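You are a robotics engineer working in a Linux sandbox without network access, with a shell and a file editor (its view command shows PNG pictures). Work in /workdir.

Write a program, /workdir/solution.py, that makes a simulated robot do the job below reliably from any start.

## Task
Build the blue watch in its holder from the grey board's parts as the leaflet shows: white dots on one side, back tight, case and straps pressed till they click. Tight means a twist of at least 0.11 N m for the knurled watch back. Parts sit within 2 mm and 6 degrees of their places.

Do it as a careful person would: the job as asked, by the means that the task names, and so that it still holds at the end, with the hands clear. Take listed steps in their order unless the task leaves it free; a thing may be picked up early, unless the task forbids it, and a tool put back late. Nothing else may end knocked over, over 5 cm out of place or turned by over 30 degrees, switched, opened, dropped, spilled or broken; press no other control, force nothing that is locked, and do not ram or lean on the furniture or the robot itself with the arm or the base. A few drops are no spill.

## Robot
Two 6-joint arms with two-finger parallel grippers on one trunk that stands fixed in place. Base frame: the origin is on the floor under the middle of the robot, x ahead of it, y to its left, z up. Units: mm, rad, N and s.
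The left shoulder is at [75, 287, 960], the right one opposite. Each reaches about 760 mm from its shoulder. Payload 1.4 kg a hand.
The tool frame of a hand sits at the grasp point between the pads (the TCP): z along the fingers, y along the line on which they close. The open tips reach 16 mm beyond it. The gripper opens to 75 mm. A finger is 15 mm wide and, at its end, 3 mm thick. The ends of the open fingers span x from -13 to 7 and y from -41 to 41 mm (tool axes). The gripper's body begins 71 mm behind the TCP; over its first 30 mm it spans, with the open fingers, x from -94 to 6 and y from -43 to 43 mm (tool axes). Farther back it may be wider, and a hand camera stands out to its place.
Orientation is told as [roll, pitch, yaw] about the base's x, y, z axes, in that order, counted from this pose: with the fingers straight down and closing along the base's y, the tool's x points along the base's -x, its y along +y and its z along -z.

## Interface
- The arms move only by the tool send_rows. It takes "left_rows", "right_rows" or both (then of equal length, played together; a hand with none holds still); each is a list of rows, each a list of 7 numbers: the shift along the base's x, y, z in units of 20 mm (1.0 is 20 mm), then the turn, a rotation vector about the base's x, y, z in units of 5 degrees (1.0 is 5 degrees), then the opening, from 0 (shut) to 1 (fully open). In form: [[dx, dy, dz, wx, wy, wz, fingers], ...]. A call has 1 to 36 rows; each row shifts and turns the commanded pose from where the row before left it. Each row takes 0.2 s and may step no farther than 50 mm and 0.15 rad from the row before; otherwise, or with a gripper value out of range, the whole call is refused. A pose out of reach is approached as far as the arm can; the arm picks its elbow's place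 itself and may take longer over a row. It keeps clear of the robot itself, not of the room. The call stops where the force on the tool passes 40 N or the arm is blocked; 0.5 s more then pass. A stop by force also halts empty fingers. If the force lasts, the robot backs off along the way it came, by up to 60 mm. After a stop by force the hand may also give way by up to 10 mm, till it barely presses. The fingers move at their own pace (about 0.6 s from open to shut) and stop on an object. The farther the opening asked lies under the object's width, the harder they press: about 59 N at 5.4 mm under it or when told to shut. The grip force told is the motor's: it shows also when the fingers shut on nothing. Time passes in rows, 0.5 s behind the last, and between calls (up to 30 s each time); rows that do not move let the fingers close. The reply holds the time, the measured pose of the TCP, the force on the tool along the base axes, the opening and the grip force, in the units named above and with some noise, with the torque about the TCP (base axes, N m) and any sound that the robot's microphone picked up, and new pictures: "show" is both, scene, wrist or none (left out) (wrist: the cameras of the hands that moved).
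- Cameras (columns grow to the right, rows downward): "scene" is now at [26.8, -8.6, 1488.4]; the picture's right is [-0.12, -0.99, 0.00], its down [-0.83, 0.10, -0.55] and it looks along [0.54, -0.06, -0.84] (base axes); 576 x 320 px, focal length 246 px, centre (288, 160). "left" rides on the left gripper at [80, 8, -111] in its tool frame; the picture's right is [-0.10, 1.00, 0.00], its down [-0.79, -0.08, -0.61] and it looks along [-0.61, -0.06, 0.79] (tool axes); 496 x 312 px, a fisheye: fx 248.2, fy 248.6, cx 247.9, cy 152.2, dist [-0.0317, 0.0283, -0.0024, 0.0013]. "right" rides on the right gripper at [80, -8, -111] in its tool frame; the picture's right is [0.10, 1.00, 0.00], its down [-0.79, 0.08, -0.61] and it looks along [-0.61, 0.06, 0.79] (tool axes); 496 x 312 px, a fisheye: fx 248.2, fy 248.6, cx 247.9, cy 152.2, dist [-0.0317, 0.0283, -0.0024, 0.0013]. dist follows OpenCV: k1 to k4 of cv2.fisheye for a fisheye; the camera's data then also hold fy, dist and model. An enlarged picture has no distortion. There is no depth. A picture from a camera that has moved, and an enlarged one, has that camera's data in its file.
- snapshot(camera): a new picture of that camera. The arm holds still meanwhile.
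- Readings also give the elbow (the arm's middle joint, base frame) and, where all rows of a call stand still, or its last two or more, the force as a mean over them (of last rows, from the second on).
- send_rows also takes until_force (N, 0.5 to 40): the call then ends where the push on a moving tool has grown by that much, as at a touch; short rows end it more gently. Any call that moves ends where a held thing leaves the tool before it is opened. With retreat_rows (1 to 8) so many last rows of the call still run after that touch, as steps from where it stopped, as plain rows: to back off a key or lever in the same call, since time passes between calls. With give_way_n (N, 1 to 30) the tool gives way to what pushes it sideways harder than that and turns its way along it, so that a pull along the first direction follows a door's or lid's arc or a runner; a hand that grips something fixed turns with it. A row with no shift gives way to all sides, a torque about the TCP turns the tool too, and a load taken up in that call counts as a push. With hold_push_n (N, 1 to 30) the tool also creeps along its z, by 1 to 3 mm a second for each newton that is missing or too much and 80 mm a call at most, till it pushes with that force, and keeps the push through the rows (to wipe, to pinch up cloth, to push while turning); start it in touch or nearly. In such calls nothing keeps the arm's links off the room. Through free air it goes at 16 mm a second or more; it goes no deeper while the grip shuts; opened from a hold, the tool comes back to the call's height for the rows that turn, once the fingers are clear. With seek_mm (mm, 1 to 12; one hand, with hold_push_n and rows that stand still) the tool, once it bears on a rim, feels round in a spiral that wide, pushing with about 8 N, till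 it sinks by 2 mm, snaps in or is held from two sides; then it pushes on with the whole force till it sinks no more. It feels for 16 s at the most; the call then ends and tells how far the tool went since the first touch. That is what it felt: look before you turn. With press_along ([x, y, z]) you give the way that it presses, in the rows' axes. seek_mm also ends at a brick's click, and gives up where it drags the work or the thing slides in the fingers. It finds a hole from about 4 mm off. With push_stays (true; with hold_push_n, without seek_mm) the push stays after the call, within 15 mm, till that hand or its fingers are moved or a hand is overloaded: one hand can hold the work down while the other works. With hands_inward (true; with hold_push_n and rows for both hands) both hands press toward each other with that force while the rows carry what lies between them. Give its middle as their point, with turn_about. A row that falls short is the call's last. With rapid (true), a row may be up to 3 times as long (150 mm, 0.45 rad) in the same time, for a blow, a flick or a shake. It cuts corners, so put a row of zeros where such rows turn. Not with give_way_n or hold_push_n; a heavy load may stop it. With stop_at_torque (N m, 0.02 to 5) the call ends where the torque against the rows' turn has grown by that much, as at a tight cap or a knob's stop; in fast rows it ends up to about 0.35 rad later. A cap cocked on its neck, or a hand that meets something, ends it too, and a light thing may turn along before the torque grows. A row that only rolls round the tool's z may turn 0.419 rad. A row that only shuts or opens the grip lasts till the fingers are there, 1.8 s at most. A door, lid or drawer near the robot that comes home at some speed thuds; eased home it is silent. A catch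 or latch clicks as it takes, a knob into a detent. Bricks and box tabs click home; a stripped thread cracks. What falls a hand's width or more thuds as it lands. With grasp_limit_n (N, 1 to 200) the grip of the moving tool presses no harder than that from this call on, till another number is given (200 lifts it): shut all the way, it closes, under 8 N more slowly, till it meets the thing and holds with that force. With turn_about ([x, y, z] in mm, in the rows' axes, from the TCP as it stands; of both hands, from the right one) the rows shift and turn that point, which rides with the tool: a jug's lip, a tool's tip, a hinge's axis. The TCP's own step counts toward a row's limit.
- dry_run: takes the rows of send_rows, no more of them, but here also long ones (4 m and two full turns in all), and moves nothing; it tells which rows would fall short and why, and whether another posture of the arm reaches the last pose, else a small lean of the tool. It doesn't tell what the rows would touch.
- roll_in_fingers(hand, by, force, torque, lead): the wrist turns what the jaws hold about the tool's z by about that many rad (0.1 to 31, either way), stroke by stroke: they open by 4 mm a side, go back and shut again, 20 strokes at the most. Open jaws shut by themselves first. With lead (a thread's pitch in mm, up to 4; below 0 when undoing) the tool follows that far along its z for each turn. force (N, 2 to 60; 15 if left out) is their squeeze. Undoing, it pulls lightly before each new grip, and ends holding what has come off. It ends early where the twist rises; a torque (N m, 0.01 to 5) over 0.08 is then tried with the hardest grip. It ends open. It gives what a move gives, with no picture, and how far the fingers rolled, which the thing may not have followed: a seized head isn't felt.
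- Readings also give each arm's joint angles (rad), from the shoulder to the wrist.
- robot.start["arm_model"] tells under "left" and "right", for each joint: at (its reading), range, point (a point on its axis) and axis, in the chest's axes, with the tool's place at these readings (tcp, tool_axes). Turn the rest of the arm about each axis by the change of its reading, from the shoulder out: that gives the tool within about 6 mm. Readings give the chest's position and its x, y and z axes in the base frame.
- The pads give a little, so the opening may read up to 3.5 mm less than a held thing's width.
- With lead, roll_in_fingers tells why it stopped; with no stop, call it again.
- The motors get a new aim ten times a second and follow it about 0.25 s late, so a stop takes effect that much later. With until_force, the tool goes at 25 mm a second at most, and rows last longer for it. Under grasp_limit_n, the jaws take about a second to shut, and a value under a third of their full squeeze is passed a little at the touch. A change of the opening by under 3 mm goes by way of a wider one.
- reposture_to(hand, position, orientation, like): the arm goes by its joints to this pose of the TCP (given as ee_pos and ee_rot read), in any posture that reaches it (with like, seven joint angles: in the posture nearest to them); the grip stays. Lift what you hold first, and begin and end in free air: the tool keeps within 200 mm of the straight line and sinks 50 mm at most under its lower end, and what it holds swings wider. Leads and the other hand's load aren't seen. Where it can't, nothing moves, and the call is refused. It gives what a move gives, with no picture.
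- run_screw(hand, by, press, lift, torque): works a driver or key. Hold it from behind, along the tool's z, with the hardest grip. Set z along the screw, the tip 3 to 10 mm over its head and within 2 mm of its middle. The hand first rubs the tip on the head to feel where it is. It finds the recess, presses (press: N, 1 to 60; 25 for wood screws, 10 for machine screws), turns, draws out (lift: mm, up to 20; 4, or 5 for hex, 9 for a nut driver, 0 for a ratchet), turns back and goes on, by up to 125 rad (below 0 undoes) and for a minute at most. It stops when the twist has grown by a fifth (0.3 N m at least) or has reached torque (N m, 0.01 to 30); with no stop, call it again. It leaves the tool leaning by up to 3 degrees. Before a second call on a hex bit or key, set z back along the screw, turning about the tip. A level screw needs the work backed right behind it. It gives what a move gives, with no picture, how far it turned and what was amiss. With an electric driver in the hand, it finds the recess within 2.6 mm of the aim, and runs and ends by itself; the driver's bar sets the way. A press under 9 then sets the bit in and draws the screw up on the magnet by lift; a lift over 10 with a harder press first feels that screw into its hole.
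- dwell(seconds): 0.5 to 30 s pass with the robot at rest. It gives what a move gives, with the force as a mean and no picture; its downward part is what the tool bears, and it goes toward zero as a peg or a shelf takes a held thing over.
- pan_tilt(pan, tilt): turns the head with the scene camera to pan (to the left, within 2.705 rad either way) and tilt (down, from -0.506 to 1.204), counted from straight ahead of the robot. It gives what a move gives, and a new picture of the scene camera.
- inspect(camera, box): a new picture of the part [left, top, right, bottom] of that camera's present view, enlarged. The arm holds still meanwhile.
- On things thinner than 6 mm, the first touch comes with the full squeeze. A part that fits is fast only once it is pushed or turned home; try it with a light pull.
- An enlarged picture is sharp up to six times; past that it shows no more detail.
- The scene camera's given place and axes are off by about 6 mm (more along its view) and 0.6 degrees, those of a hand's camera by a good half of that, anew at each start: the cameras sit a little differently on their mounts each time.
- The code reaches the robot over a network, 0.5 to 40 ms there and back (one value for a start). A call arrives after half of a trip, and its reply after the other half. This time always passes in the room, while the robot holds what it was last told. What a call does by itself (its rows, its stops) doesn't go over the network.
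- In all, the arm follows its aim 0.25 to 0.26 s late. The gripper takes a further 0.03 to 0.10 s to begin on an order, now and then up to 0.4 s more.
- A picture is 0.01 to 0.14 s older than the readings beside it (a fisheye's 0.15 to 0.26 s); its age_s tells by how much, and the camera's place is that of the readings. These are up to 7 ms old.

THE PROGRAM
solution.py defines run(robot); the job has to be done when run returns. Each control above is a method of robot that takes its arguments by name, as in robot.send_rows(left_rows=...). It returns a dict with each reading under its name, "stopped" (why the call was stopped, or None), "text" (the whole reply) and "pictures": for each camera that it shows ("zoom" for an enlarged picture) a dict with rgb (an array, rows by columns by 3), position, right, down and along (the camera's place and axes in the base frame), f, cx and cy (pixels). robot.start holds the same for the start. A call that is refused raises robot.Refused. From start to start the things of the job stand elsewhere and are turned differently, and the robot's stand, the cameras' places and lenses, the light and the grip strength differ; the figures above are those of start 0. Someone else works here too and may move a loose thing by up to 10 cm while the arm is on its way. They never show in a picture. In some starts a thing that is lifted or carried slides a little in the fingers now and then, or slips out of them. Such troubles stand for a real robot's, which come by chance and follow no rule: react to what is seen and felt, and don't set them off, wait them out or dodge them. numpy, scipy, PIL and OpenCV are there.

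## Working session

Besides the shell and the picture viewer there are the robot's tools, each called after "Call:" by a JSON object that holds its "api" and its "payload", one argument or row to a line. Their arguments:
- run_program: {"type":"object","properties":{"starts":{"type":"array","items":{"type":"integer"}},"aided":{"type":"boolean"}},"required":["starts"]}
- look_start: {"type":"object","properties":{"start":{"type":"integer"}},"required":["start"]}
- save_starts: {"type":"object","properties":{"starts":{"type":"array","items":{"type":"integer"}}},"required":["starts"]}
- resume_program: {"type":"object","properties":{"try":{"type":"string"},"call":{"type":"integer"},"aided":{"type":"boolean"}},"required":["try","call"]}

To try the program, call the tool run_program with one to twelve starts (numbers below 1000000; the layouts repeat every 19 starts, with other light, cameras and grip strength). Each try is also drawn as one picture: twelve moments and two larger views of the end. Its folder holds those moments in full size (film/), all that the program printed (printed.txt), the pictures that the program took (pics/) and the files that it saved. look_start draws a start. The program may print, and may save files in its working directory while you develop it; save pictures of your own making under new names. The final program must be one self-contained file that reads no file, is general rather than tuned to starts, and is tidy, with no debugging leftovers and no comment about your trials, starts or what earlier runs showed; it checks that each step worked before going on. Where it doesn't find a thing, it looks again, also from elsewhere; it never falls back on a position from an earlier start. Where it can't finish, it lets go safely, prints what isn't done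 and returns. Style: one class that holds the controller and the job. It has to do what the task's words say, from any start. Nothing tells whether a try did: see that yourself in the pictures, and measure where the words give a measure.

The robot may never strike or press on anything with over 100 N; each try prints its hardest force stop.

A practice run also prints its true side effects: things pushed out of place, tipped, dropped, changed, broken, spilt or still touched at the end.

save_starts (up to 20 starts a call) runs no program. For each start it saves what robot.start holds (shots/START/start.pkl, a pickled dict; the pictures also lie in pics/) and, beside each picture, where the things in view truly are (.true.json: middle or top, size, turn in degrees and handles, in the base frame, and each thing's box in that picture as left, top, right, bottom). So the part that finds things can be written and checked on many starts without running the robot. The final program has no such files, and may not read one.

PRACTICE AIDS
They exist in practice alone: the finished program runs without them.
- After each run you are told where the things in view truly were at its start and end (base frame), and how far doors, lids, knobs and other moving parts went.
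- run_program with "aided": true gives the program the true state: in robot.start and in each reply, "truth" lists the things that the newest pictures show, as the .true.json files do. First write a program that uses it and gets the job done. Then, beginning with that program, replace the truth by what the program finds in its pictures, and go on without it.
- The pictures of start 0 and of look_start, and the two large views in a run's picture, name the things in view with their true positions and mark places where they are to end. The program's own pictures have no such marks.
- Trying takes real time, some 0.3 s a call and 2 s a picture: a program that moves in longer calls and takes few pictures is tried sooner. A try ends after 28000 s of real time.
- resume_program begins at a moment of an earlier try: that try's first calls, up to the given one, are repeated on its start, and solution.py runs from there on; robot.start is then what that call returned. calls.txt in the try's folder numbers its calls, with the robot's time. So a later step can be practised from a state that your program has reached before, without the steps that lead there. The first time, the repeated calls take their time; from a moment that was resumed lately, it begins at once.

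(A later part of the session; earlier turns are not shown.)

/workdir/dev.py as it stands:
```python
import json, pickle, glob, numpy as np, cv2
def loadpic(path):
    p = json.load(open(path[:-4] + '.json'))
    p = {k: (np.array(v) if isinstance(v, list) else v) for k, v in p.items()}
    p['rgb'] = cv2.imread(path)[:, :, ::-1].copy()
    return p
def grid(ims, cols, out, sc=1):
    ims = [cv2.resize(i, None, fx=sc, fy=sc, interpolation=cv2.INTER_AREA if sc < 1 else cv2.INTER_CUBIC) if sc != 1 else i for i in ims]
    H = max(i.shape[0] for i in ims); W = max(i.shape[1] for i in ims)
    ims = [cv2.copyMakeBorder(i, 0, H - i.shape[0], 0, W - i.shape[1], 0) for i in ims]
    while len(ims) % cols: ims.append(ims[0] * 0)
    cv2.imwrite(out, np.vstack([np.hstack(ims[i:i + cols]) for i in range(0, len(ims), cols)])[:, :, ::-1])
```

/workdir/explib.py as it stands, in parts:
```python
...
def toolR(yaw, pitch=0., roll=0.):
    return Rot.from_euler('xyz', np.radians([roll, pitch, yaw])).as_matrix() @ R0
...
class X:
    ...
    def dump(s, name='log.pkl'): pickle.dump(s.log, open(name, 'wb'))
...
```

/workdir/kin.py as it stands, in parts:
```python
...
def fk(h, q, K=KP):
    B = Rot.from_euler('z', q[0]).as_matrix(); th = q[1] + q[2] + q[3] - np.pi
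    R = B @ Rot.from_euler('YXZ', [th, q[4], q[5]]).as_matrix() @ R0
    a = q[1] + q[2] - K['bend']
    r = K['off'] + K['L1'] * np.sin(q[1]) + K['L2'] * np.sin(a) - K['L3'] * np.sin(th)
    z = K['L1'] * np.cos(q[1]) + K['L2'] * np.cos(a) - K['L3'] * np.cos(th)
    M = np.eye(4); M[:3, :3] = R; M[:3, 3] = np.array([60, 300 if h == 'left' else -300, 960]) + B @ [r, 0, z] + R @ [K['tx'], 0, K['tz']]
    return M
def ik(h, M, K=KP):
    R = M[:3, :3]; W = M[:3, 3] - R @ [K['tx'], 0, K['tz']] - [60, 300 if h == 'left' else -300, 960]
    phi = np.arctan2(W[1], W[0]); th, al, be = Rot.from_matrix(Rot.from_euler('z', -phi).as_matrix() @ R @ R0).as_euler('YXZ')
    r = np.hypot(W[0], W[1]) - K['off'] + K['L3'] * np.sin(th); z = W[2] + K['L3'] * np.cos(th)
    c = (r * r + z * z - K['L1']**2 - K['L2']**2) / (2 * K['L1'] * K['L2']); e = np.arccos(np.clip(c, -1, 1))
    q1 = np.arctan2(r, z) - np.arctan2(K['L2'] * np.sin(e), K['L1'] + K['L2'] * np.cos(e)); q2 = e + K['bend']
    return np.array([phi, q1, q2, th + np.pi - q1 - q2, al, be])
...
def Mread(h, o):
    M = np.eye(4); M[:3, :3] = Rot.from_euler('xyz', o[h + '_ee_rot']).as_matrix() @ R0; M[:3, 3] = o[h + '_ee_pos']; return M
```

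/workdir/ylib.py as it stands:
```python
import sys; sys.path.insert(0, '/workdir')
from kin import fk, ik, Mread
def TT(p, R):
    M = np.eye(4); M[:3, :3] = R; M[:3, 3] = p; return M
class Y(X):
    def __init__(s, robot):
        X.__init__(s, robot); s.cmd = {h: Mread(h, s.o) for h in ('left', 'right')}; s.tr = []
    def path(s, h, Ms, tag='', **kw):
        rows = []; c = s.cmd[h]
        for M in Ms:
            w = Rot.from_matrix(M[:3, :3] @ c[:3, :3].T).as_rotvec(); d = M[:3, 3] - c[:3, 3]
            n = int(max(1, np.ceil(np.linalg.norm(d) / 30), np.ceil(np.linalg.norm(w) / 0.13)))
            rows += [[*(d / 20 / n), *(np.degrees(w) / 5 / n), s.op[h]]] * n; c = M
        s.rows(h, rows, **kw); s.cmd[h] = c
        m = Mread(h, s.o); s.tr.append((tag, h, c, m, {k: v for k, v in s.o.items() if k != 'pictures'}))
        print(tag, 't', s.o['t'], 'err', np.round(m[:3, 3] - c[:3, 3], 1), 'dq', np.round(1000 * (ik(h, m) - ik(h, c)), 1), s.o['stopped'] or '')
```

View /workdir/runs/014_start0/film.png

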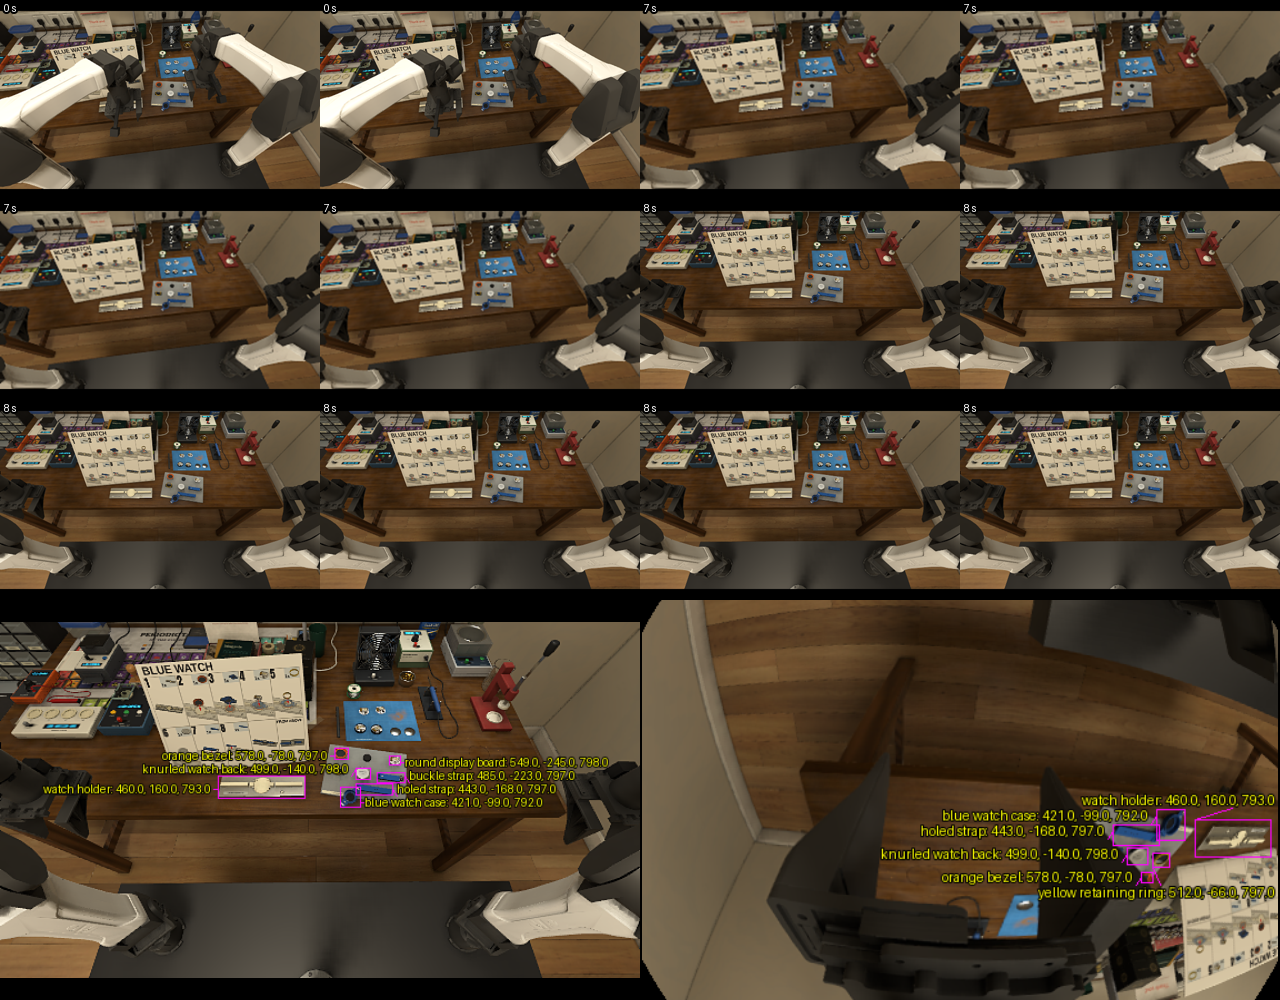

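Call:
{"api": "run_program", "payload": {
  "starts": [0,1,3,4,5,6],
  "aided": true
}}

```text
start 0: the program ran to its end; ended at 28 s after 30 calls; force stops 0; side effects: none; picture: runs/015_start0/film.png
truly, at the start (base frame, mm): orange bezel middle [578.0, -78.0, 797.0], turned -100.0 degrees; round display board middle [549.0, -245.0, 798.0], turned -100.0 degrees; blue watch case middle [421.0, -99.0, 792.0], turned 133.0 degrees; knurled watch back middle [499.0, -140.0, 798.0], turned -100.0 degrees; buckle strap middle [485.0, -223.0, 797.0], turned -100.0 degrees; holed strap middle [443.0, -168.0, 797.0], turned 80.0 degrees; watch kit board middle [509.0, -152.0, 787.0], turned -100.0 degrees; watch holder middle [460.0, 160.0, 793.0], turned -90.0 degrees; watch leaflet middle [629.0, 238.0, 913.0], turned -84.0 degrees; case back middle [680.0, -270.0, 785.0], turned -90.0 degrees; circuit board middle [685.0, -205.0, 790.0], turned -55.0 degrees; open watch head middle [685.0, -205.0, 789.0], turned -90.0 degrees; smudged case back middle [680.0, -318.0, 785.0], turned -90.0 degrees; circuit board middle [690.0, -150.0, 790.0], turned -90.0 degrees; open watch head middle [690.0, -150.0, 789.0], turned -90.0 degrees
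truly, at the end (base frame, mm): orange bezel middle [578.0, -78.0, 797.0], turned -100.0 degrees; round display board middle [549.0, -245.0, 798.0], turned -100.0 degrees; yellow retaining ring middle [512.0, -66.0, 797.0], turned -100.0 degrees; blue watch case middle [421.0, -99.0, 792.0], turned 133.0 degrees; knurled watch back middle [499.0, -140.0, 798.0], turned -100.0 degrees; buckle strap middle [485.0, -223.0, 797.0], turned -100.0 degrees; holed strap middle [443.0, -168.0, 797.0], turned 80.0 degrees; watch kit board middle [509.0, -152.0, 787.0], turned -100.0 degrees; watch holder middle [460.0, 160.0, 793.0], turned -90.0 degrees; watch leaflet middle [629.0, 238.0, 913.0], turned -84.0 degrees; circuit board middle [685.0, -205.0, 790.0], turned -55.0 degrees; open watch head middle [685.0, -205.0, 789.0], turned -90.0 degrees; circuit board middle [690.0, -150.0, 790.0], turned -90.0 degrees; open watch head middle [690.0, -150.0, 789.0], turned -90.0 degrees; case back middle [680.0, -270.0, 785.0], turned -90.0 degrees; smudged case back middle [680.0, -318.0, 785.0], turned -90.0 degrees
 t 3.8 err [-2.4 -1.9 -0.2] dq [-7.4 -9.8 12.6 -0.9 13.3  9.4] 
 t 6.9 err [-0.2  0.5 -0.6] dq [ 4.6 -2.1  5.4 -3.6 -7.1 -8.6] 
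['orange bezel', 'round display board', 'blue watch case', 'knurled watch back', 'buckle strap', 'holed strap', 'watch holder']
 t 12.1 err [-3.2 -1.2  2. ] dq [  0.5 -11.9   8.9   6.7  -1.    4.3] 
 t 13.8 err [-3.1 -1.1  2.1] dq [  0.7 -11.6   8.    7.3  -1.1   4.2] 
 t 15.8 err [-3.  -0.9  1.9] dq [  0.2 -10.7   7.5   7.    1.1   4.6] 
 t 18.2 err [-2.9 -0.9  1.9] dq [  0.1 -10.3   7.    7.1   0.3   1.8] 
 t 21.6 err [-0.5  2.2  1.3] dq [ 3.  -6.2  3.4  1.4  6.   0.3] 
 t 23.4 err [-0.5  2.2  1.3] dq [ 3.  -6.2  3.4  1.4  6.   0.3] 
 t 25.4 err [-0.5  1.8  1.3] dq [ 3.6 -6.4  3.6  1.   2.4 -0.2] 
 t 27.4 err [-0.5  1.5  1.3] dq [ 2.4 -5.7  2.6  2.1  3.  -1.1]

start 1: the program ran to its end; ended at 25 s after 30 calls; force stops 0; side effects: none; picture: runs/015_start1/film.png
truly, at the start (base frame, mm): orange bezel middle [510.0, -34.0, 797.0], turned -89.0 degrees; round display board middle [514.0, -204.0, 798.0], turned -89.0 degrees; yellow retaining ring middle [443.0, -36.0, 797.0], turned -89.0 degrees; blue watch case middle [405.0, -383.0, 786.0], turned -21.0 degrees; knurled watch back middle [445.0, -111.0, 798.0], turned -89.0 degrees; buckle strap middle [447.0, -195.0, 797.0], turned -89.0 degrees; holed strap middle [396.0, -149.0, 797.0], turned 91.0 degrees; watch holder middle [410.0, 160.0, 793.0], turned -90.0 degrees; watch kit board middle [457.0, -121.0, 787.0], turned -89.0 degrees; watch leaflet middle [592.0, 276.0, 913.0], turned -96.0 degrees
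truly, at the end (base frame, mm): orange bezel middle [510.0, -34.0, 797.0], turned -89.0 degrees; round display board middle [514.0, -204.0, 798.0], turned -89.0 degrees; yellow retaining ring middle [443.0, -36.0, 797.0], turned -89.0 degrees; blue watch case middle [405.0, -383.0, 786.0], turned -21.0 degrees; knurled watch back middle [445.0, -111.0, 798.0], turned -89.0 degrees; buckle strap middle [447.0, -195.0, 797.0], turned -89.0 degrees; holed strap middle [396.0, -149.0, 797.0], turned 91.0 degrees; watch kit board middle [457.0, -121.0, 787.0], turned -89.0 degrees; watch holder middle [410.0, 160.0, 793.0], turned -90.0 degrees; circuit board middle [640.0, -150.0, 790.0], turned -90.0 degrees; circuit board middle [635.0, -205.0, 790.0], turned -55.0 degrees; open watch head middle [635.0, -205.0, 789.0], turned -90.0 degrees; watch leaflet middle [592.0, 276.0, 913.0], turned -96.0 degrees; case back middle [630.0, -270.0, 785.0], turned -90.0 degrees; smudged case back middle [630.0, -318.0, 785.0], turned -90.0 degrees; antistatic brush middle [669.0, -75.0, 786.0], turned 0.0 degrees
 t 3.6 err [-1.2  0.   0.5] dq [-1.6  1.5 -1.9  5.4  8.1  5.6] 
 t 4.9 err [ 0.3 -0.2 -1.3] dq [ 3.2  5.   1.4 -1.6 -5.1 -5.2] 
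['orange bezel', 'round display board', 'yellow retaining ring', 'blue watch case', 'knurled watch back', 'buckle strap', 'holed strap', 'watch holder', 'watch leaflet']
 t 10.2 err [-1.2  1.2  3.4] dq [ 1.9 -6.1 -5.6 13.3  5.6  2. ] 
 t 11.9 err [-1.1  1.3  3.4] dq [ 2.  -5.7 -6.3 13.6  5.6  1.8] 
 t 14.0 err [0.  1.1 3.2] dq [ 0.9 -3.7 -8.2 11.5  5.   3.9] 
 t 16.1 err [0.3 0.8 3.2] dq [ 0.3 -3.1 -9.1 11.9  3.7  2.5] 
 t 19.4 err [-2.4  3.9  2.9] dq [ 10.4 -12.5   2.5  15.5  -0.4  -7.8] 
 t 21.1 err [-2.3  3.8  2.9] dq [  9.8 -12.7   2.8  14.7   0.4  -7.1] 
 t 23.2 err [-1.3  2.9  2.8] dq [  7.4 -12.7   3.2   8.9   1.3  -4.1] 
 t 25.3 err [-1.1  3.   2.8] dq [  7.8 -13.3   4.    7.8   0.8  -7.3]

start 3: the program ran to its end; ended at 25 s after 30 calls; force stops 0; side effects: none; picture: runs/015_start3/film.png
truly, at the start (base frame, mm): orange bezel middle [563.0, -102.0, 797.0], turned -95.0 degrees; round display board middle [549.0, -272.0, 798.0], turned -95.0 degrees; yellow retaining ring middle [495.0, -97.0, 798.0], turned -95.0 degrees; blue watch case middle [458.0, -87.0, 795.0], turned 5.0 degrees; knurled watch back middle [490.0, -172.0, 798.0], turned -95.0 degrees; buckle strap middle [483.0, -256.0, 797.0], turned -95.0 degrees; holed strap middle [437.0, -205.0, 797.0], turned 85.0 degrees; watch holder middle [460.0, 160.0, 793.0], turned -90.0 degrees; watch kit board middle [501.0, -183.0, 787.0], turned -95.0 degrees
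truly, at the end (base frame, mm): orange bezel middle [563.0, -102.0, 797.0], turned -95.0 degrees; round display board middle [549.0, -272.0, 798.0], turned -95.0 degrees; yellow retaining ring middle [495.0, -97.0, 798.0], turned -95.0 degrees; blue watch case middle [458.0, -87.0, 795.0], turned 5.0 degrees; knurled watch back middle [490.0, -172.0, 798.0], turned -95.0 degrees; buckle strap middle [483.0, -256.0, 797.0], turned -95.0 degrees; holed strap middle [437.0, -205.0, 797.0], turned 85.0 degrees; watch kit board middle [501.0, -183.0, 787.0], turned -95.0 degrees; watch holder middle [460.0, 160.0, 793.0], turned -90.0 degrees; watch leaflet middle [653.0, 296.0, 913.0], turned -90.0 degrees; circuit board middle [685.0, -205.0, 790.0], turned -55.0 degrees; open watch head middle [685.0, -205.0, 789.0], turned -90.0 degrees; case back middle [680.0, -270.0, 785.0], turned -90.0 degrees; circuit board middle [690.0, -150.0, 790.0], turned -90.0 degrees; open watch head middle [690.0, -150.0, 789.0], turned -90.0 degrees; smudged case back middle [680.0, -318.0, 785.0], turned -90.0 degrees
 t 3.8 err [-2.3  0.  -0.2] dq [ 0.1 -5.1  7.3 -0.1  8.3 -2.1] 
 t 5.1 err [ 0.4  0.8 -4. ] dq [ 7.8  7.4 11.1 -6.7 -8.2 -9.9] 
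['orange bezel', 'round display board', 'yellow retaining ring', 'blue watch case', 'knurled watch back', 'buckle strap', 'holed strap', 'watch holder']
 t 10.1 err [-3.5 -1.2  2.4] dq [ -2.  -12.3   7.4  10.1   2.4   0.1] 
 t 11.8 err [-3.4 -1.1  2.4] dq [ -1.8 -11.9   6.8  10.3   2.4  -0.1] 
 t 13.9 err [-2.3 -0.8  2.8] dq [ -2.4 -12.5   6.3   6.6   4.6   2.3] 
 t 16.0 err [-2.3 -0.9  2.5] dq [ -2.7 -12.1   7.1   5.4   4.2   0.6] 
 t 19.4 err [-1.   2.7  1.9] dq [  5.6 -10.2   6.4   1.    3.3   1.9] 
 t 21.1 err [-0.9  2.6  1.9] dq [ 5.4 -9.8  5.8  1.1  3.3  2.1] 
 t 23.2 err [-0.3  1.9  1.9] dq [ 4.2 -9.1  4.8 -0.5  2.4  1.6] 
 t 25.3 err [0.  1.4 1.9] dq [ 2.3 -9.   4.8 -2.   3.7  1.7]

start 4: the program ran to its end; ended at 27 s after 30 calls; force stops 0; side effects: none; picture: runs/015_start4/film.png
truly, at the start (base frame, mm): orange bezel middle [494.0, -42.0, 797.0], turned -80.0 degrees; round display board middle [522.0, -210.0, 798.0], turned -80.0 degrees; yellow retaining ring middle [428.0, -53.0, 797.0], turned -80.0 degrees; blue watch case middle [362.0, -53.0, 792.0], turned 144.0 degrees; knurled watch back middle [440.0, -127.0, 798.0], turned -80.0 degrees; buckle strap middle [454.0, -211.0, 797.0], turned -80.0 degrees; holed strap middle [397.0, -172.0, 797.0], turned 100.0 degrees; watch kit board middle [454.0, -135.0, 787.0], turned -80.0 degrees; watch holder middle [410.0, 210.0, 793.0], turned -90.0 degrees; case back middle [630.0, -220.0, 785.0], turned -90.0 degrees; smudged case back middle [630.0, -268.0, 785.0], turned -90.0 degrees; circuit board middle [635.0, -155.0, 790.0], turned -55.0 degrees; open watch head middle [635.0, -155.0, 789.0], turned -90.0 degrees; circuit board middle [640.0, -100.0, 790.0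], turned -90.0 degrees; open watch head middle [640.0, -100.0, 789.0], turned -90.0 degrees; soldering mat middle [685.0, -175.0, 782.0], turned -90.0 degrees
truly, at the end (base frame, mm): orange bezel middle [494.0, -42.0, 797.0], turned -80.0 degrees; round display board middle [522.0, -210.0, 798.0], turned -80.0 degrees; yellow retaining ring middle [428.0, -53.0, 797.0], turned -80.0 degrees; blue watch case middle [362.0, -53.0, 792.0], turned 144.0 degrees; knurled watch back middle [440.0, -127.0, 798.0], turned -80.0 degrees; buckle strap middle [454.0, -211.0, 797.0], turned -80.0 degrees; holed strap middle [397.0, -172.0, 797.0], turned 100.0 degrees; watch kit board middle [454.0, -135.0, 787.0], turned -80.0 degrees; watch holder middle [410.0, 210.0, 793.0], turned -90.0 degrees; circuit board middle [635.0, -155.0, 790.0], turned -55.0 degrees; case back middle [630.0, -220.0, 785.0], turned -90.0 degrees; circuit board middle [640.0, -100.0, 790.0], turned -90.0 degrees; watch leaflet middle [606.0, 335.0, 913.0], turned -81.0 degrees; smudged case back middle [630.0, -268.0, 785.0], turned -90.0 degrees; soldering mat middle [685.0, -175.0, 782.0], turned -90.0 degrees; antistatic brush middle [669.0, -25.0, 786.0], turned 0.0 degrees
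 t 3.8 err [-2.9 -1.5  0.9] dq [ 0.3 -6.7  4.6  7.5  4.5  2.7] 
 t 6.9 err [-0.4  1.9 -0.6] dq [ 11.4  -9.9  13.7  -7.6 -13.3 -15.4] 
['orange bezel', 'round display board', 'yellow retaining ring', 'blue watch case', 'knurled watch back', 'buckle strap', 'holed strap', 'watch holder', 'watch leaflet']
 t 12.1 err [-2.3 -2.1  2.6] dq [-5.3 -7.  -1.7 17.5  7.4  8.9] 
 t 13.8 err [-2.3 -2.   2.6] dq [-5.  -8.5  0.6 14.6  7.4  8.7] 
 t 15.9 err [-1.1 -1.5  2.7] dq [-4.9 -6.6 -2.3 12.7  7.3  8.5] 
 t 18.0 err [-1.3 -1.2  2.7] dq [-0.9 -8.5  0.6  9.7  0.   7.5] 
 t 21.0 err [0.6 0.2 3.1] dq [-1.5 -8.4 -3.4  5.4  5.1  7.5] 
 t 22.8 err [0.6 0.1 3.1] dq [-1.8 -8.4 -3.4  5.4  5.2  7.8] 
 t 24.9 err [0.5 0.2 2.4] dq [-1.7 -3.2 -6.6  8.5  5.3  7. ] 
 t 27.0 err [ 0.9 -0.8  2.2] dq [-2.7 -3.8 -5.3  5.3  0.8  3.4]

start 5: the program ran to its end; ended at 26 s after 30 calls; force stops 0; side effects: none; picture: runs/015_start5/film.png
truly, at the start (base frame, mm): orange bezel middle [557.0, -149.0, 797.0], turned -90.0 degrees; round display board middle [556.0, -319.0, 798.0], turned -90.0 degrees; yellow retaining ring middle [490.0, -148.0, 797.0], turned -90.0 degrees; blue watch case middle [414.0, -341.0, 792.0], turned 103.0 degrees; knurled watch back middle [489.0, -223.0, 798.0], turned -90.0 degrees; buckle strap middle [489.0, -307.0, 797.0], turned -90.0 degrees; holed strap middle [439.0, -260.0, 797.0], turned 90.0 degrees; watch holder middle [460.0, 110.0, 793.0], turned -90.0 degrees; watch kit board middle [501.0, -233.0, 787.0], turned -90.0 degrees; watch leaflet middle [671.0, 178.0, 913.0], turned -95.0 degrees
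truly, at the end (base frame, mm): orange bezel middle [557.0, -149.0, 797.0], turned -90.0 degrees; round display board middle [556.0, -319.0, 798.0], turned -90.0 degrees; yellow retaining ring middle [490.0, -148.0, 797.0], turned -90.0 degrees; blue watch case middle [414.0, -341.0, 792.0], turned 103.0 degrees; knurled watch back middle [489.0, -223.0, 798.0], turned -90.0 degrees; buckle strap middle [489.0, -307.0, 797.0], turned -90.0 degrees; holed strap middle [439.0, -260.0, 797.0], turned 90.0 degrees; watch kit board middle [501.0, -233.0, 787.0], turned -90.0 degrees; watch holder middle [460.0, 110.0, 793.0], turned -90.0 degrees; circuit board middle [685.0, -255.0, 790.0], turned -55.0 degrees; open watch head middle [685.0, -255.0, 789.0], turned -90.0 degrees; case back middle [680.0, -320.0, 785.0], turned -90.0 degrees; watch leaflet middle [671.0, 178.0, 913.0], turned -95.0 degrees; circuit board middle [690.0, -200.0, 790.0], turned -90.0 degrees; smudged case back middle [680.0, -368.0, 785.0], turned -90.0 degrees; soldering mat middle [735.0, -275.0, 782.0], turned -90.0 degrees
 t 4.2 err [-2.2 -0.2 -0.4] dq [ 0.8 -9.5 11.7 -5.2  6.6  1.2] 
 t 5.3 err [ 0.5  1.5 -4. ] dq [  7.1   4.7  13.1  -7.3  -3.9 -10.2] 
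['orange bezel', 'round display board', 'yellow retaining ring', 'blue watch case', 'knurled watch back', 'buckle strap', 'holed strap']
 t 10.3 err [-3.  -1.5  1. ] dq [-2.8 -9.3  8.8  4.6  0.8  6.8] 
 t 12.0 err [-2.9 -1.4  1.1] dq [-2.6 -9.1  8.1  5.1  0.7  6.5] 
 t 14.1 err [-2.4 -1.3  0.3] dq [-3.3 -5.6  6.5  3.7  2.8  7.3] 
 t 16.1 err [-0.7 -1.4  0.7] dq [-3.4 -2.5  0.4  4.3  1.4  7.2] 
 t 19.8 err [-2.3 -0.9  3. ] dq [ -5.8 -11.1   3.5   5.5   6.6  19.9] 
 t 21.5 err [-2.3 -0.9  3. ] dq [ -5.8 -11.1   3.5   5.5   6.6  19.9] 
 t 23.5 err [-2.  -0.7  3. ] dq [ -4.8 -11.    3.3   5.3   5.3  15. ] 
 t 25.6 err [-2.1 -1.1  2.7] dq [ -5.9 -10.4   3.8   4.1   5.4  16.2]

start 6: the program ran to its end; ended at 26 s after 30 calls; force stops 0; side effects: none; picture: runs/015_start6/film.png
truly, at the start (base frame, mm): orange bezel middle [528.0, -136.0, 797.0], turned -90.0 degrees; round display board middle [529.0, -306.0, 798.0], turned -90.0 degrees; yellow retaining ring middle [461.0, -137.0, 797.0], turned -90.0 degrees; blue watch case middle [463.0, -427.0, 786.0], turned 135.0 degrees; knurled watch back middle [462.0, -212.0, 798.0], turned -90.0 degrees; buckle strap middle [462.0, -296.0, 797.0], turned -90.0 degrees; holed strap middle [412.0, -249.0, 797.0], turned 90.0 degrees; watch holder middle [410.0, 60.0, 793.0], turned -90.0 degrees; watch leaflet middle [623.0, 175.0, 913.0], turned -88.0 degrees; watch kit board middle [474.0, -222.0, 787.0], turned -90.0 degrees
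truly, at the end (base frame, mm): orange bezel middle [528.0, -136.0, 797.0], turned -90.0 degrees; round display board middle [529.0, -306.0, 798.0], turned -90.0 degrees; yellow retaining ring middle [461.0, -137.0, 797.0], turned -90.0 degrees; blue watch case middle [463.0, -427.0, 786.0], turned 135.0 degrees; knurled watch back middle [462.0, -212.0, 798.0], turned -90.0 degrees; buckle strap middle [462.0, -296.0, 797.0], turned -90.0 degrees; holed strap middle [412.0, -249.0, 797.0], turned 90.0 degrees; watch kit board middle [474.0, -222.0, 787.0], turned -90.0 degrees; watch holder middle [410.0, 60.0, 793.0], turned -90.0 degrees; circuit board middle [640.0, -250.0, 790.0], turned -90.0 degrees; open watch head middle [640.0, -250.0, 789.0], turned -90.0 degrees; circuit board middle [635.0, -305.0, 790.0], turned -55.0 degrees; open watch head middle [635.0, -305.0, 789.0], turned -90.0 degrees; case back middle [630.0, -370.0, 785.0], turned -90.0 degrees; watch leaflet middle [623.0, 175.0, 913.0], turned -88.0 degrees; smudged case back middle [630.0, -418.0, 785.0], turned -90.0 degrees
 t 4.0 err [-0.8 -1.6 -0.9] dq [-3.3 -7.7 11.4 -5.7  2.3  8.3] 
 t 5.2 err [-0.7 -2.  -4.4] dq [-3.8 11.   8.5 -9.1 -5.4  1.7] 
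['orange bezel', 'round display board', 'yellow retaining ring', 'blue watch case', 'knurled watch back', 'buckle strap', 'holed strap']
 t 10.1 err [-4.1 -1.2  1.3] dq [ -3.4 -14.4  15.1   2.2   4.6   4.3] 
 t 11.9 err [-4.  -1.1  1.3] dq [ -3.1 -14.   14.5   2.4   4.5   4.1] 
 t 14.1 err [-2.5 -0.9  1.7] dq [ -3.  -12.   10.1   1.7   4.7   5.7] 
 t 16.2 err [-2.3 -0.8  1.7] dq [ -2.8 -11.3   9.    2.1   4.6   5.5] 
 t 20.0 err [0.2 3.4 2. ] dq [  7.9 -11.1   6.5   1.2   3.    1.6] 
 t 21.8 err [0.  3.1 2. ] dq [  6.6 -10.5   5.7   2.2   3.7   2.8] 
 t 23.8 err [0. 3. 2.] dq [  6.3 -10.3   5.5   2.4   3.4   1.1] 
 t 25.9 err [0.1 2.9 2. ] dq [ 6.2 -9.9  4.9  2.5  3.4  1.2]
```

```bash
cd /workdir
python3 - <<'E'
from dev import *
ims=[]
for st in (0,4):
    L=pickle.load(open(f'runs/015_start{st}/log.pkl','rb'))
    z=[e for e in L if e.get('cam')=='zoom' and e['tag'].split()[0] in ('left','right')]
    ims+=[np.clip(255*(e['pic']['rgb']/255.)**.6,0,255).astype('u1') for e in z]
grid(ims[:10],5,'tmp/m.png',.75)
E
```

```text
(no output)
```

View /workdir/tmp/m.png

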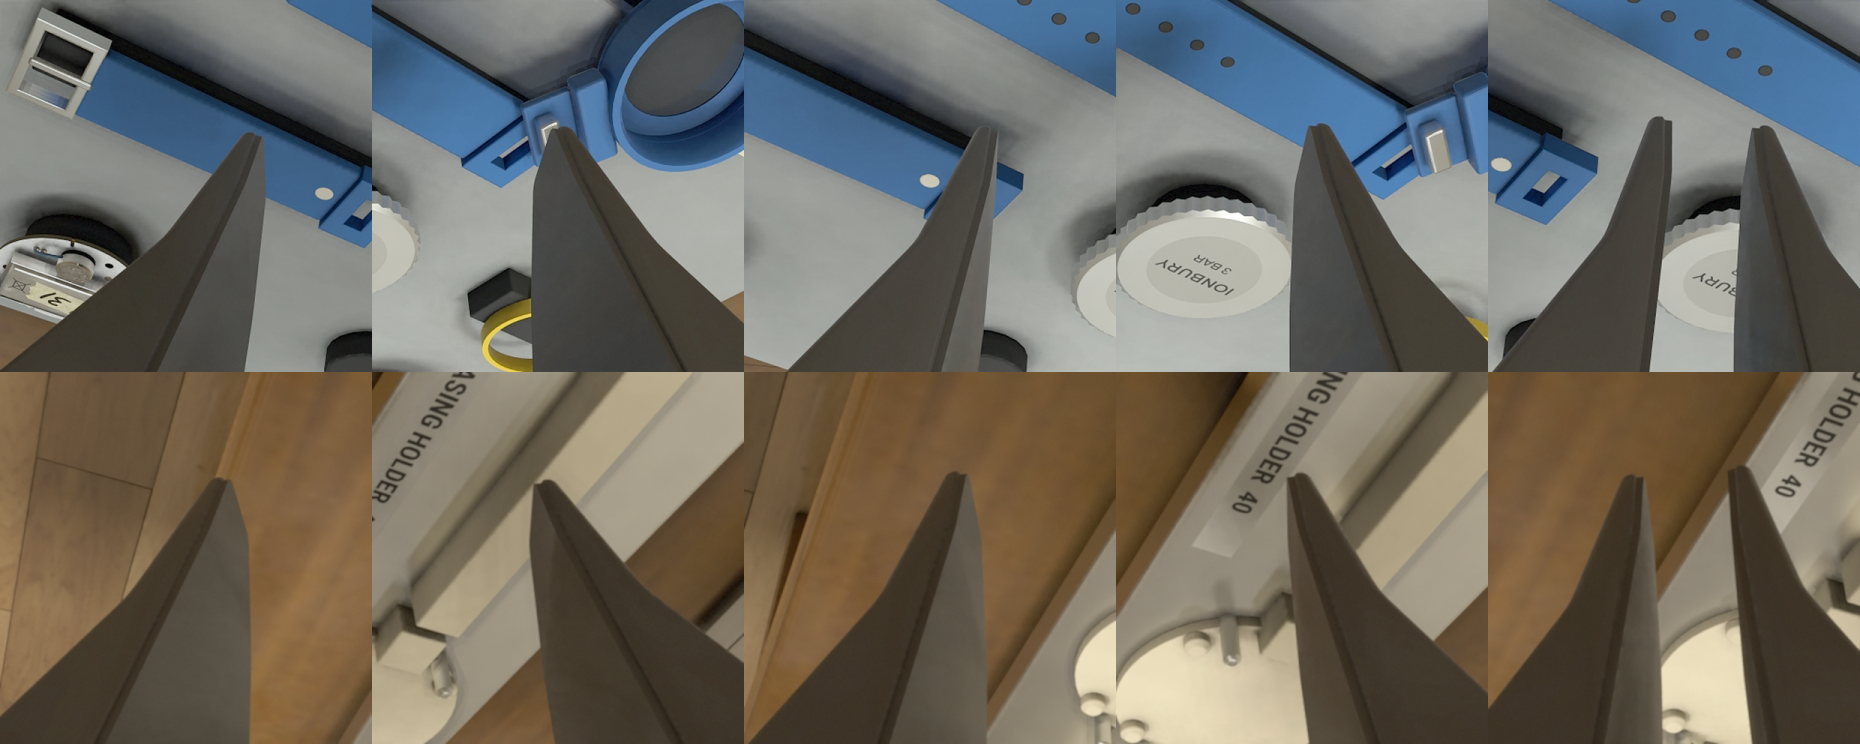

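```bash
cd /workdir && cat > e12.py <<'E'
def run(robot):
    s = Y(robot); h = 'left'; s.op[h] = .6
    M = TT([400, 150, 860], toolR(-90, -5))
    s.path(h, [TT([330, 200, 980], toolR(-90)), M, M, M], 'start')
    np.set_printoptions(suppress=True, linewidth=200)
    def send(qs, ops=None):
        rows = []; c = s.cmd[h]
        for i, q in enumerate(qs):
            M = fk(h, q); w = Rot.from_matrix(M[:3, :3] @ c[:3, :3].T).as_rotvec(); d = M[:3, 3] - c[:3, 3]
            rows.append([*(d / 20), *(np.degrees(w) / 5), ops[i] if ops else .6]); c = M
        s.rows(h, rows); s.cmd[h] = c
        return ik(h, Mread(h, s.o))
    q0 = ik(h, M); qu = ik(h, TT([400, 150, 885], toolR(-90, -5)))
    def show(tag, q): print(f'{tag:10}', np.round(1000 * (q - q0), 1), np.round((fk(h, q) - M)[:3, 3], 1))
    A = np.array([.004, .01, -.01, .01, .006, .006])
    for name, qs, ops in [('still', [q0] * 12, None), ('tiny', [q0 + A * .01 * (-1)**k for k in range(10)] + [q0] * 2, None),
                          ('finger', [q0] * 12, [.5, .5, .6, .6] * 3), ('j7', [q0 + np.eye(6)[5] * .03 * (-1)**k for k in range(10)] + [q0] * 2, None),
                          ('half', [q0 + A * .5 * (-1)**k for k in range(10)] + [q0] * 2, None), ('full', [q0 + A * (-1)**k for k in range(10)] + [q0] * 2, None)]:
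        show('down', send([qu, qu, (qu + q0) / 2, q0, q0, q0]))
        for rep in range(3): show(name, send(qs, ops))
E
cat explib.py ylib.py e12.py > solution.py
```

```text
(no output)
```

Call:
{"api": "run_program", "payload": {
  "starts": [2]
}}

```text
start 2: the program ran to its end; ended at 71 s after 25 calls; force stops 0; side effects: none; picture: runs/016_start2/film.png
truly, at the start (base frame, mm): orange bezel middle [510.0, -40.0, 797.0], turned -90.0 degrees; round display board middle [510.0, -210.0, 798.0], turned -90.0 degrees; yellow retaining ring middle [443.0, -40.0, 797.0], turned -90.0 degrees; blue watch case middle [477.0, -375.0, 786.0], turned -160.0 degrees; knurled watch back middle [443.0, -115.0, 798.0], turned -90.0 degrees; buckle strap middle [443.0, -199.0, 797.0], turned -90.0 degrees; holed strap middle [393.0, -152.0, 797.0], turned 90.0 degrees; watch holder middle [410.0, 160.0, 793.0], turned -90.0 degrees; watch kit board middle [455.0, -125.0, 787.0], turned -90.0 degrees; watch leaflet middle [596.0, 244.0, 913.0], turned -87.0 degrees
truly, at the end (base frame, mm): orange bezel middle [510.0, -40.0, 797.0], turned -90.0 degrees; round display board middle [510.0, -210.0, 798.0], turned -90.0 degrees; yellow retaining ring middle [443.0, -40.0, 797.0], turned -90.0 degrees; blue watch case middle [477.0, -375.0, 786.0], turned -160.0 degrees; knurled watch back middle [443.0, -115.0, 798.0], turned -90.0 degrees; buckle strap middle [443.0, -199.0, 797.0], turned -90.0 degrees; holed strap middle [393.0, -152.0, 797.0], turned 90.0 degrees; watch holder middle [410.0, 160.0, 793.0], turned -90.0 degrees; watch leaflet middle [596.0, 244.0, 913.0], turned -87.0 degrees; watch kit board middle [455.0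, -125.0, 787.0], turned -90.0 degrees; antistatic brush middle [669.0, -75.0, 786.0], turned 0.0 degrees; circuit board middle [640.0, -150.0, 790.0], turned -90.0 degrees; open watch head middle [640.0, -150.0, 789.0], turned -90.0 degrees; circuit board middle [827.0, 185.0, 795.0], turned -90.0 degrees; watch case middle [829.0, 180.0, 786.0], turned -10.0 degrees; circuit board middle [635.0, -205.0, 790.0], turned -55.0 degrees
start t 4.6 err [-1.5 -0.3  1.6] dq [-4.6 -8.1  6.  -0.2  4.9  4.6] 
down       [ -1.2 -10.5  -4.6   4.    5.    1.9] [ 1.5 -0.4  4.9]
still      [ -0.8 -10.6  -3.6   3.2   5.    1.4] [ 1.5 -0.2  4.7]
still      [ -0.6 -10.6  -2.7   2.2   5.1   3.2] [ 1.4 -0.1  4.5]
still      [ -0.1 -10.4  -2.7   2.8   4.6   2.6] [1.3 0.1 4.4]
down       [ -0.2 -11.   -4.3   4.3   5.    0.8] [ 1.6 -0.   5. ]
tiny       [ -0.9 -10.2  -2.    1.2   5.    1.5] [ 1.4 -0.2  4.2]
tiny       [-1.  -9.6  3.5 -1.4  5.4  1.4] [0.3 0.4 2.7]
tiny       [ -0.6 -10.1   4.3  -1.7   5.4   3. ] [0.2 0.6 2.7]
down       [ -2.  -15.8   0.5   0.2   6.1   3. ] [ 1.2 -0.4  5.6]
finger     [-2.1 -8.3  2.5 -1.3  1.8  2.5] [ 0.  -0.6  2.4]
finger     [-2.3 -8.6  2.9 -1.5  1.8  2.6] [-0.1 -0.6  2.4]
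finger     [-1.8 -7.   0.8  0.8  0.9  2.1] [-0.1 -0.6  2.3]
down       [ -1.3 -15.4  -1.3   4.2   2.4   2. ] [ 0.7 -0.5  5.8]
j7         [ -0.1 -10.2   9.9  -4.6   0.6  -4.7] [-0.8  0.6  1.3]
j7         [-1.9 -8.8  8.  -2.9  2.2 -8. ] [-0.7  0.2  1.3]
j7         [-1.  -7.1  5.9 -2.8  2.4 -3.9] [-0.3  0.3  1.2]
down       [ -1.4 -18.3   1.6  -2.9   2.6  -4.2] [ 1.9 -1.   6.1]
half       [ -0.6 -11.6   7.6  -6.3   1.1  -3.8] [ 0.3 -0.1  2.3]
half       [ 0.1 -9.6  8.6 -5.8  1.6 -1.8] [-0.2  0.5  1.4]
half       [-0.5 -7.5  9.1 -5.7  2.5 -1.3] [-0.6  0.6  0.6]
down       [ -0.6 -16.6   1.7   0.1   1.3  -1.4] [ 1.  -0.5  5.5]
full       [ 0.9 -6.   6.9 -3.9 -0.4 -5.9] [-0.3  0.6  0.5]
full       [ 0.4 -3.5 11.9 -5.  -0.3 -1.9] [-2.   1.2 -1.5]
full       [ 0.2 -3.6  5.9 -8.4 -1.1 -1.9] [ 0.4 -0.3 -0.2]
```

```bash
cd /workdir && cat > e13.py <<'E'
def run(robot):
    s = Y(robot); h = 'left'; s.op[h] = .6; rng = np.random.default_rng(0)
    M = TT([400, 150, 860], toolR(-90, -5))
    s.path(h, [TT([330, 200, 980], toolR(-90)), M, M, M], 'start')
    np.set_printoptions(suppress=True, linewidth=200)
    def send(qs, ops=None):
        rows = []; c = s.cmd[h]
        for i, q in enumerate(qs):
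            M = fk(h, q); w = Rot.from_matrix(M[:3, :3] @ c[:3, :3].T).as_rotvec(); d = M[:3, 3] - c[:3, 3]
            rows.append([*(d / 20), *(np.degrees(w) / 5), ops[i] if ops else .6]); c = M
        s.rows(h, rows); s.cmd[h] = c
        return ik(h, Mread(h, s.o))
    A = np.array([.004, .01, -.01, .01, .006, .006]); out = []
    for name, amp, ki, kp, n in [('I.5', .5, .7, 0, 6), ('I0', 0, .7, 0, 1), ('PI.5', .5, .3, 1, 6), ('I.8', .8, .5, 0, 6), ('PI.8', .8, .25, .7, 6), ('I1.2', 1.2, .5, 0, 6)]:
        for rep in range(3):
            P = np.array([400, 150, 860]) + rng.uniform(-20, 20, 3); M = TT(P, toolR(-90, -5)); t = ik(h, M); qu = ik(h, TT(P + [0, 0, 20], toolR(-90, -5)))
            send([qu] * 3) if False else s.path(h, [fk(h, qu)] * 2)
            q = send([(qu + t) / 2, t, t]); I = np.zeros(6); E = []
            for k in range(9):
                if k: I += ki * (t - q)
                c = t + I + kp * (t - q)
                q = send([c + amp * A * (-1)**j for j in range(n)] + [c]); e = (fk(h, q) - M)[:3, 3]; E.append(e); out.append((name, rep, k, c - t, q - t, e))
            E = np.array(E); print(f'{name:6}', 'xy', np.hypot(E[:, 0], E[:, 1]).round(1), 'z', E[:, 2].round(1))
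    pickle.dump(out, open('out.pkl', 'wb'))
E
sed -i 's/^        print(tag, .t., s.o/        if tag: print(tag, "t", s.o/' ylib.py; cat explib.py ylib.py e13.py > solution.py
```

```text
(no output)
```

Call:
{"api": "run_program", "payload": {
  "starts": [2]
}}

```text
start 2: the program ran to its end; ended at 333 s after 199 calls; force stops 0; side effects: none; picture: runs/017_start2/film.png
truly, at the start (base frame, mm): orange bezel middle [510.0, -40.0, 797.0], turned -90.0 degrees; round display board middle [510.0, -210.0, 798.0], turned -90.0 degrees; yellow retaining ring middle [443.0, -40.0, 797.0], turned -90.0 degrees; blue watch case middle [477.0, -375.0, 786.0], turned -160.0 degrees; knurled watch back middle [443.0, -115.0, 798.0], turned -90.0 degrees; buckle strap middle [443.0, -199.0, 797.0], turned -90.0 degrees; holed strap middle [393.0, -152.0, 797.0], turned 90.0 degrees; watch holder middle [410.0, 160.0, 793.0], turned -90.0 degrees; watch kit board middle [455.0, -125.0, 787.0], turned -90.0 degrees; watch leaflet middle [596.0, 244.0, 913.0], turned -87.0 degrees
truly, at the end (base frame, mm): orange bezel middle [510.0, -40.0, 797.0], turned -90.0 degrees; round display board middle [510.0, -210.0, 798.0], turned -90.0 degrees; yellow retaining ring middle [443.0, -40.0, 797.0], turned -90.0 degrees; blue watch case middle [477.0, -375.0, 786.0], turned -160.0 degrees; knurled watch back middle [443.0, -115.0, 798.0], turned -90.0 degrees; buckle strap middle [443.0, -199.0, 797.0], turned -90.0 degrees; holed strap middle [393.0, -152.0, 797.0], turned 90.0 degrees; watch holder middle [410.0, 160.0, 793.0], turned -90.0 degrees; watch leaflet middle [596.0, 244.0, 913.0], turned -87.0 degrees; watch kit board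 middle [455.0, -125.0, 787.0], turned -90.0 degrees; antistatic brush middle [669.0, -75.0, 786.0], turned 0.0 degrees; circuit board middle [640.0, -150.0, 790.0], turned -90.0 degrees; open watch head middle [640.0, -150.0, 789.0], turned -90.0 degrees; circuit board middle [827.0, 185.0, 795.0], turned -90.0 degrees; watch case middle [829.0, 180.0, 786.0], turned -10.0 degrees; circuit board middle [635.0, -205.0, 790.0], turned -55.0 degrees
truly, parts that move: bottom gift box lid turns from 0 (shut) to 150 (open) degrees: -0 at the start, -0 to -0 on the way, -0 at the end; top gift box lid turns from 0 (shut) to 150 (open) degrees: -0 at the start, -0 to -0 on the way, -0 at the end
start t 4.6 err [-2.7  1.4  1.1] dq [ -3.3 -10.7  12.6  -0.5   7.5   3. ] 
I.5    xy [2.  1.5 0.8 0.6 0.8 1.1 1.2 0.7 0.3] z [ 3.4 -1.8 -0.4 -0.3 -1.3 -0.6 -2.  -1.1  0.4]
I.5    xy [0.9 1.7 0.7 0.2 0.4 0.9 0.9 0.9 0.7] z [ 1.8 -0.8 -0.3 -0.2 -0.1 -0.5 -0.4 -0.3 -0.3]
I.5    xy [0.5 0.3 0.8 0.2 0.6 0.6 0.1 0.3 0.6] z [ 0.9 -0.2  0.2  0.6  0.6 -1.3 -0.3 -0.  -0.2]
I0     xy [2.4 0.8 0.3 1.6 1.1 0.3 0.3 0.4 1.3] z [ 3.8 -0.  -0.1 -1.4 -0.8  0.3  0.3  0.3  0.2]
I0     xy [2.  0.8 0.5 1.8 1.4 1.5 0.8 0.6 0.5] z [ 3.  -0.2 -0.3 -0.9 -0.9 -0.4 -0.5 -0.4 -0.3]
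I0     xy [1.5 0.4 1.6 1.5 0.3 0.3 0.3 0.4 1.6] z [ 3.2  0.6 -1.6 -1.5 -0.8 -0.8 -0.8 -0.7 -0.8]
PI.5   xy [2.1 2.1 0.3 1.3 1.2 1.1 1.1 1.6 2.5] z [-1.1 -0.5 -0.8 -0.3 -1.6  1.4 -0.7  0.2  0.5]
PI.5   xy [1.4 1.2 1.6 1.9 0.8 0.9 1.2 0.4 0.7] z [-3.4 -1.1 -1.3 -1.6 -0.9 -0.1  1.6 -0.3  0.9]
PI.5   xy [1.  1.2 1.  1.3 0.3 1.4 1.7 2.6 2.2] z [-3.7  2.1 -3.1  2.7 -2.6  2.1 -2.3  1.9 -2.8]
I.8    xy [1.5 1.7 0.3 0.7 0.5 0.8 1.  0.8 0.8] z [-2.3 -0.8 -1.1 -1.7  0.5  0.5 -0.5  0.1  0.2]
I.8    xy [1.2 0.6 0.5 0.1 0.6 0.8 2.3 1.2 1.1] z [ 0.2 -0.2 -0.1 -0.6 -0.7 -1.7 -1.8 -1.4 -0. ]
I.8    xy [0.8 0.7 0.2 0.5 1.  0.5 0.4 0.3 1.3] z [-0.1 -0.9 -0.5 -1.2 -2.  -0.8 -0.7 -0.9 -0.6]
PI.8   xy [1.2 1.7 0.7 0.4 0.3 1.9 0.7 1.8 0.9] z [-1.5 -0.5 -1.6 -0.7 -1.8 -1.3 -1.9 -0.3 -2. ]
PI.8   xy [1.9 0.2 0.8 0.8 1.5 1.1 0.6 0.5 0.5] z [-3.8 -1.5 -1.2 -1.8 -0.6 -1.6 -0.4 -1.6  0. ]
PI.8   xy [0.8 0.7 1.  0.7 0.2 0.4 0.1 0.1 1.4] z [-3.  -2.1 -2.3 -0.6 -1.  -0.4  0.1 -1.4 -0.8]
I1.2   xy [0.7 1.4 1.  0.4 0.8 1.  1.2 0.5 0.9] z [-2.1 -1.9 -0.9 -1.2 -0.9 -0.2 -0.1  0.8 -1.6]
I1.2   xy [0.8 0.6 0.7 0.6 0.6 0.6 0.4 1.3 1.2] z [-1.7 -1.8 -1.1 -1.1 -1.6 -0.8  0.4 -0.3  0.7]
I1.2   xy [1.6 1.7 0.8 0.7 1.2 0.5 0.7 1.4 0.8] z [-1.9 -2.7 -1.5 -1.2  0.6  0.9 -1.   1.1  0.5]
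```

```bash
cd /workdir
python3 - <<'E'
from dev import *
ims=[]
for st in (0,1,3,4,5,6):
    L=pickle.load(open(f'runs/015_start{st}/log.pkl','rb'))
    ims+=[e['pic']['rgb'] for e in L if e['tag'] in (('wide','board') if st in (0,3,4) else ('board',))]
grid(ims,3,'tmp/m.png',1)
E
```

```text
(no output)
```

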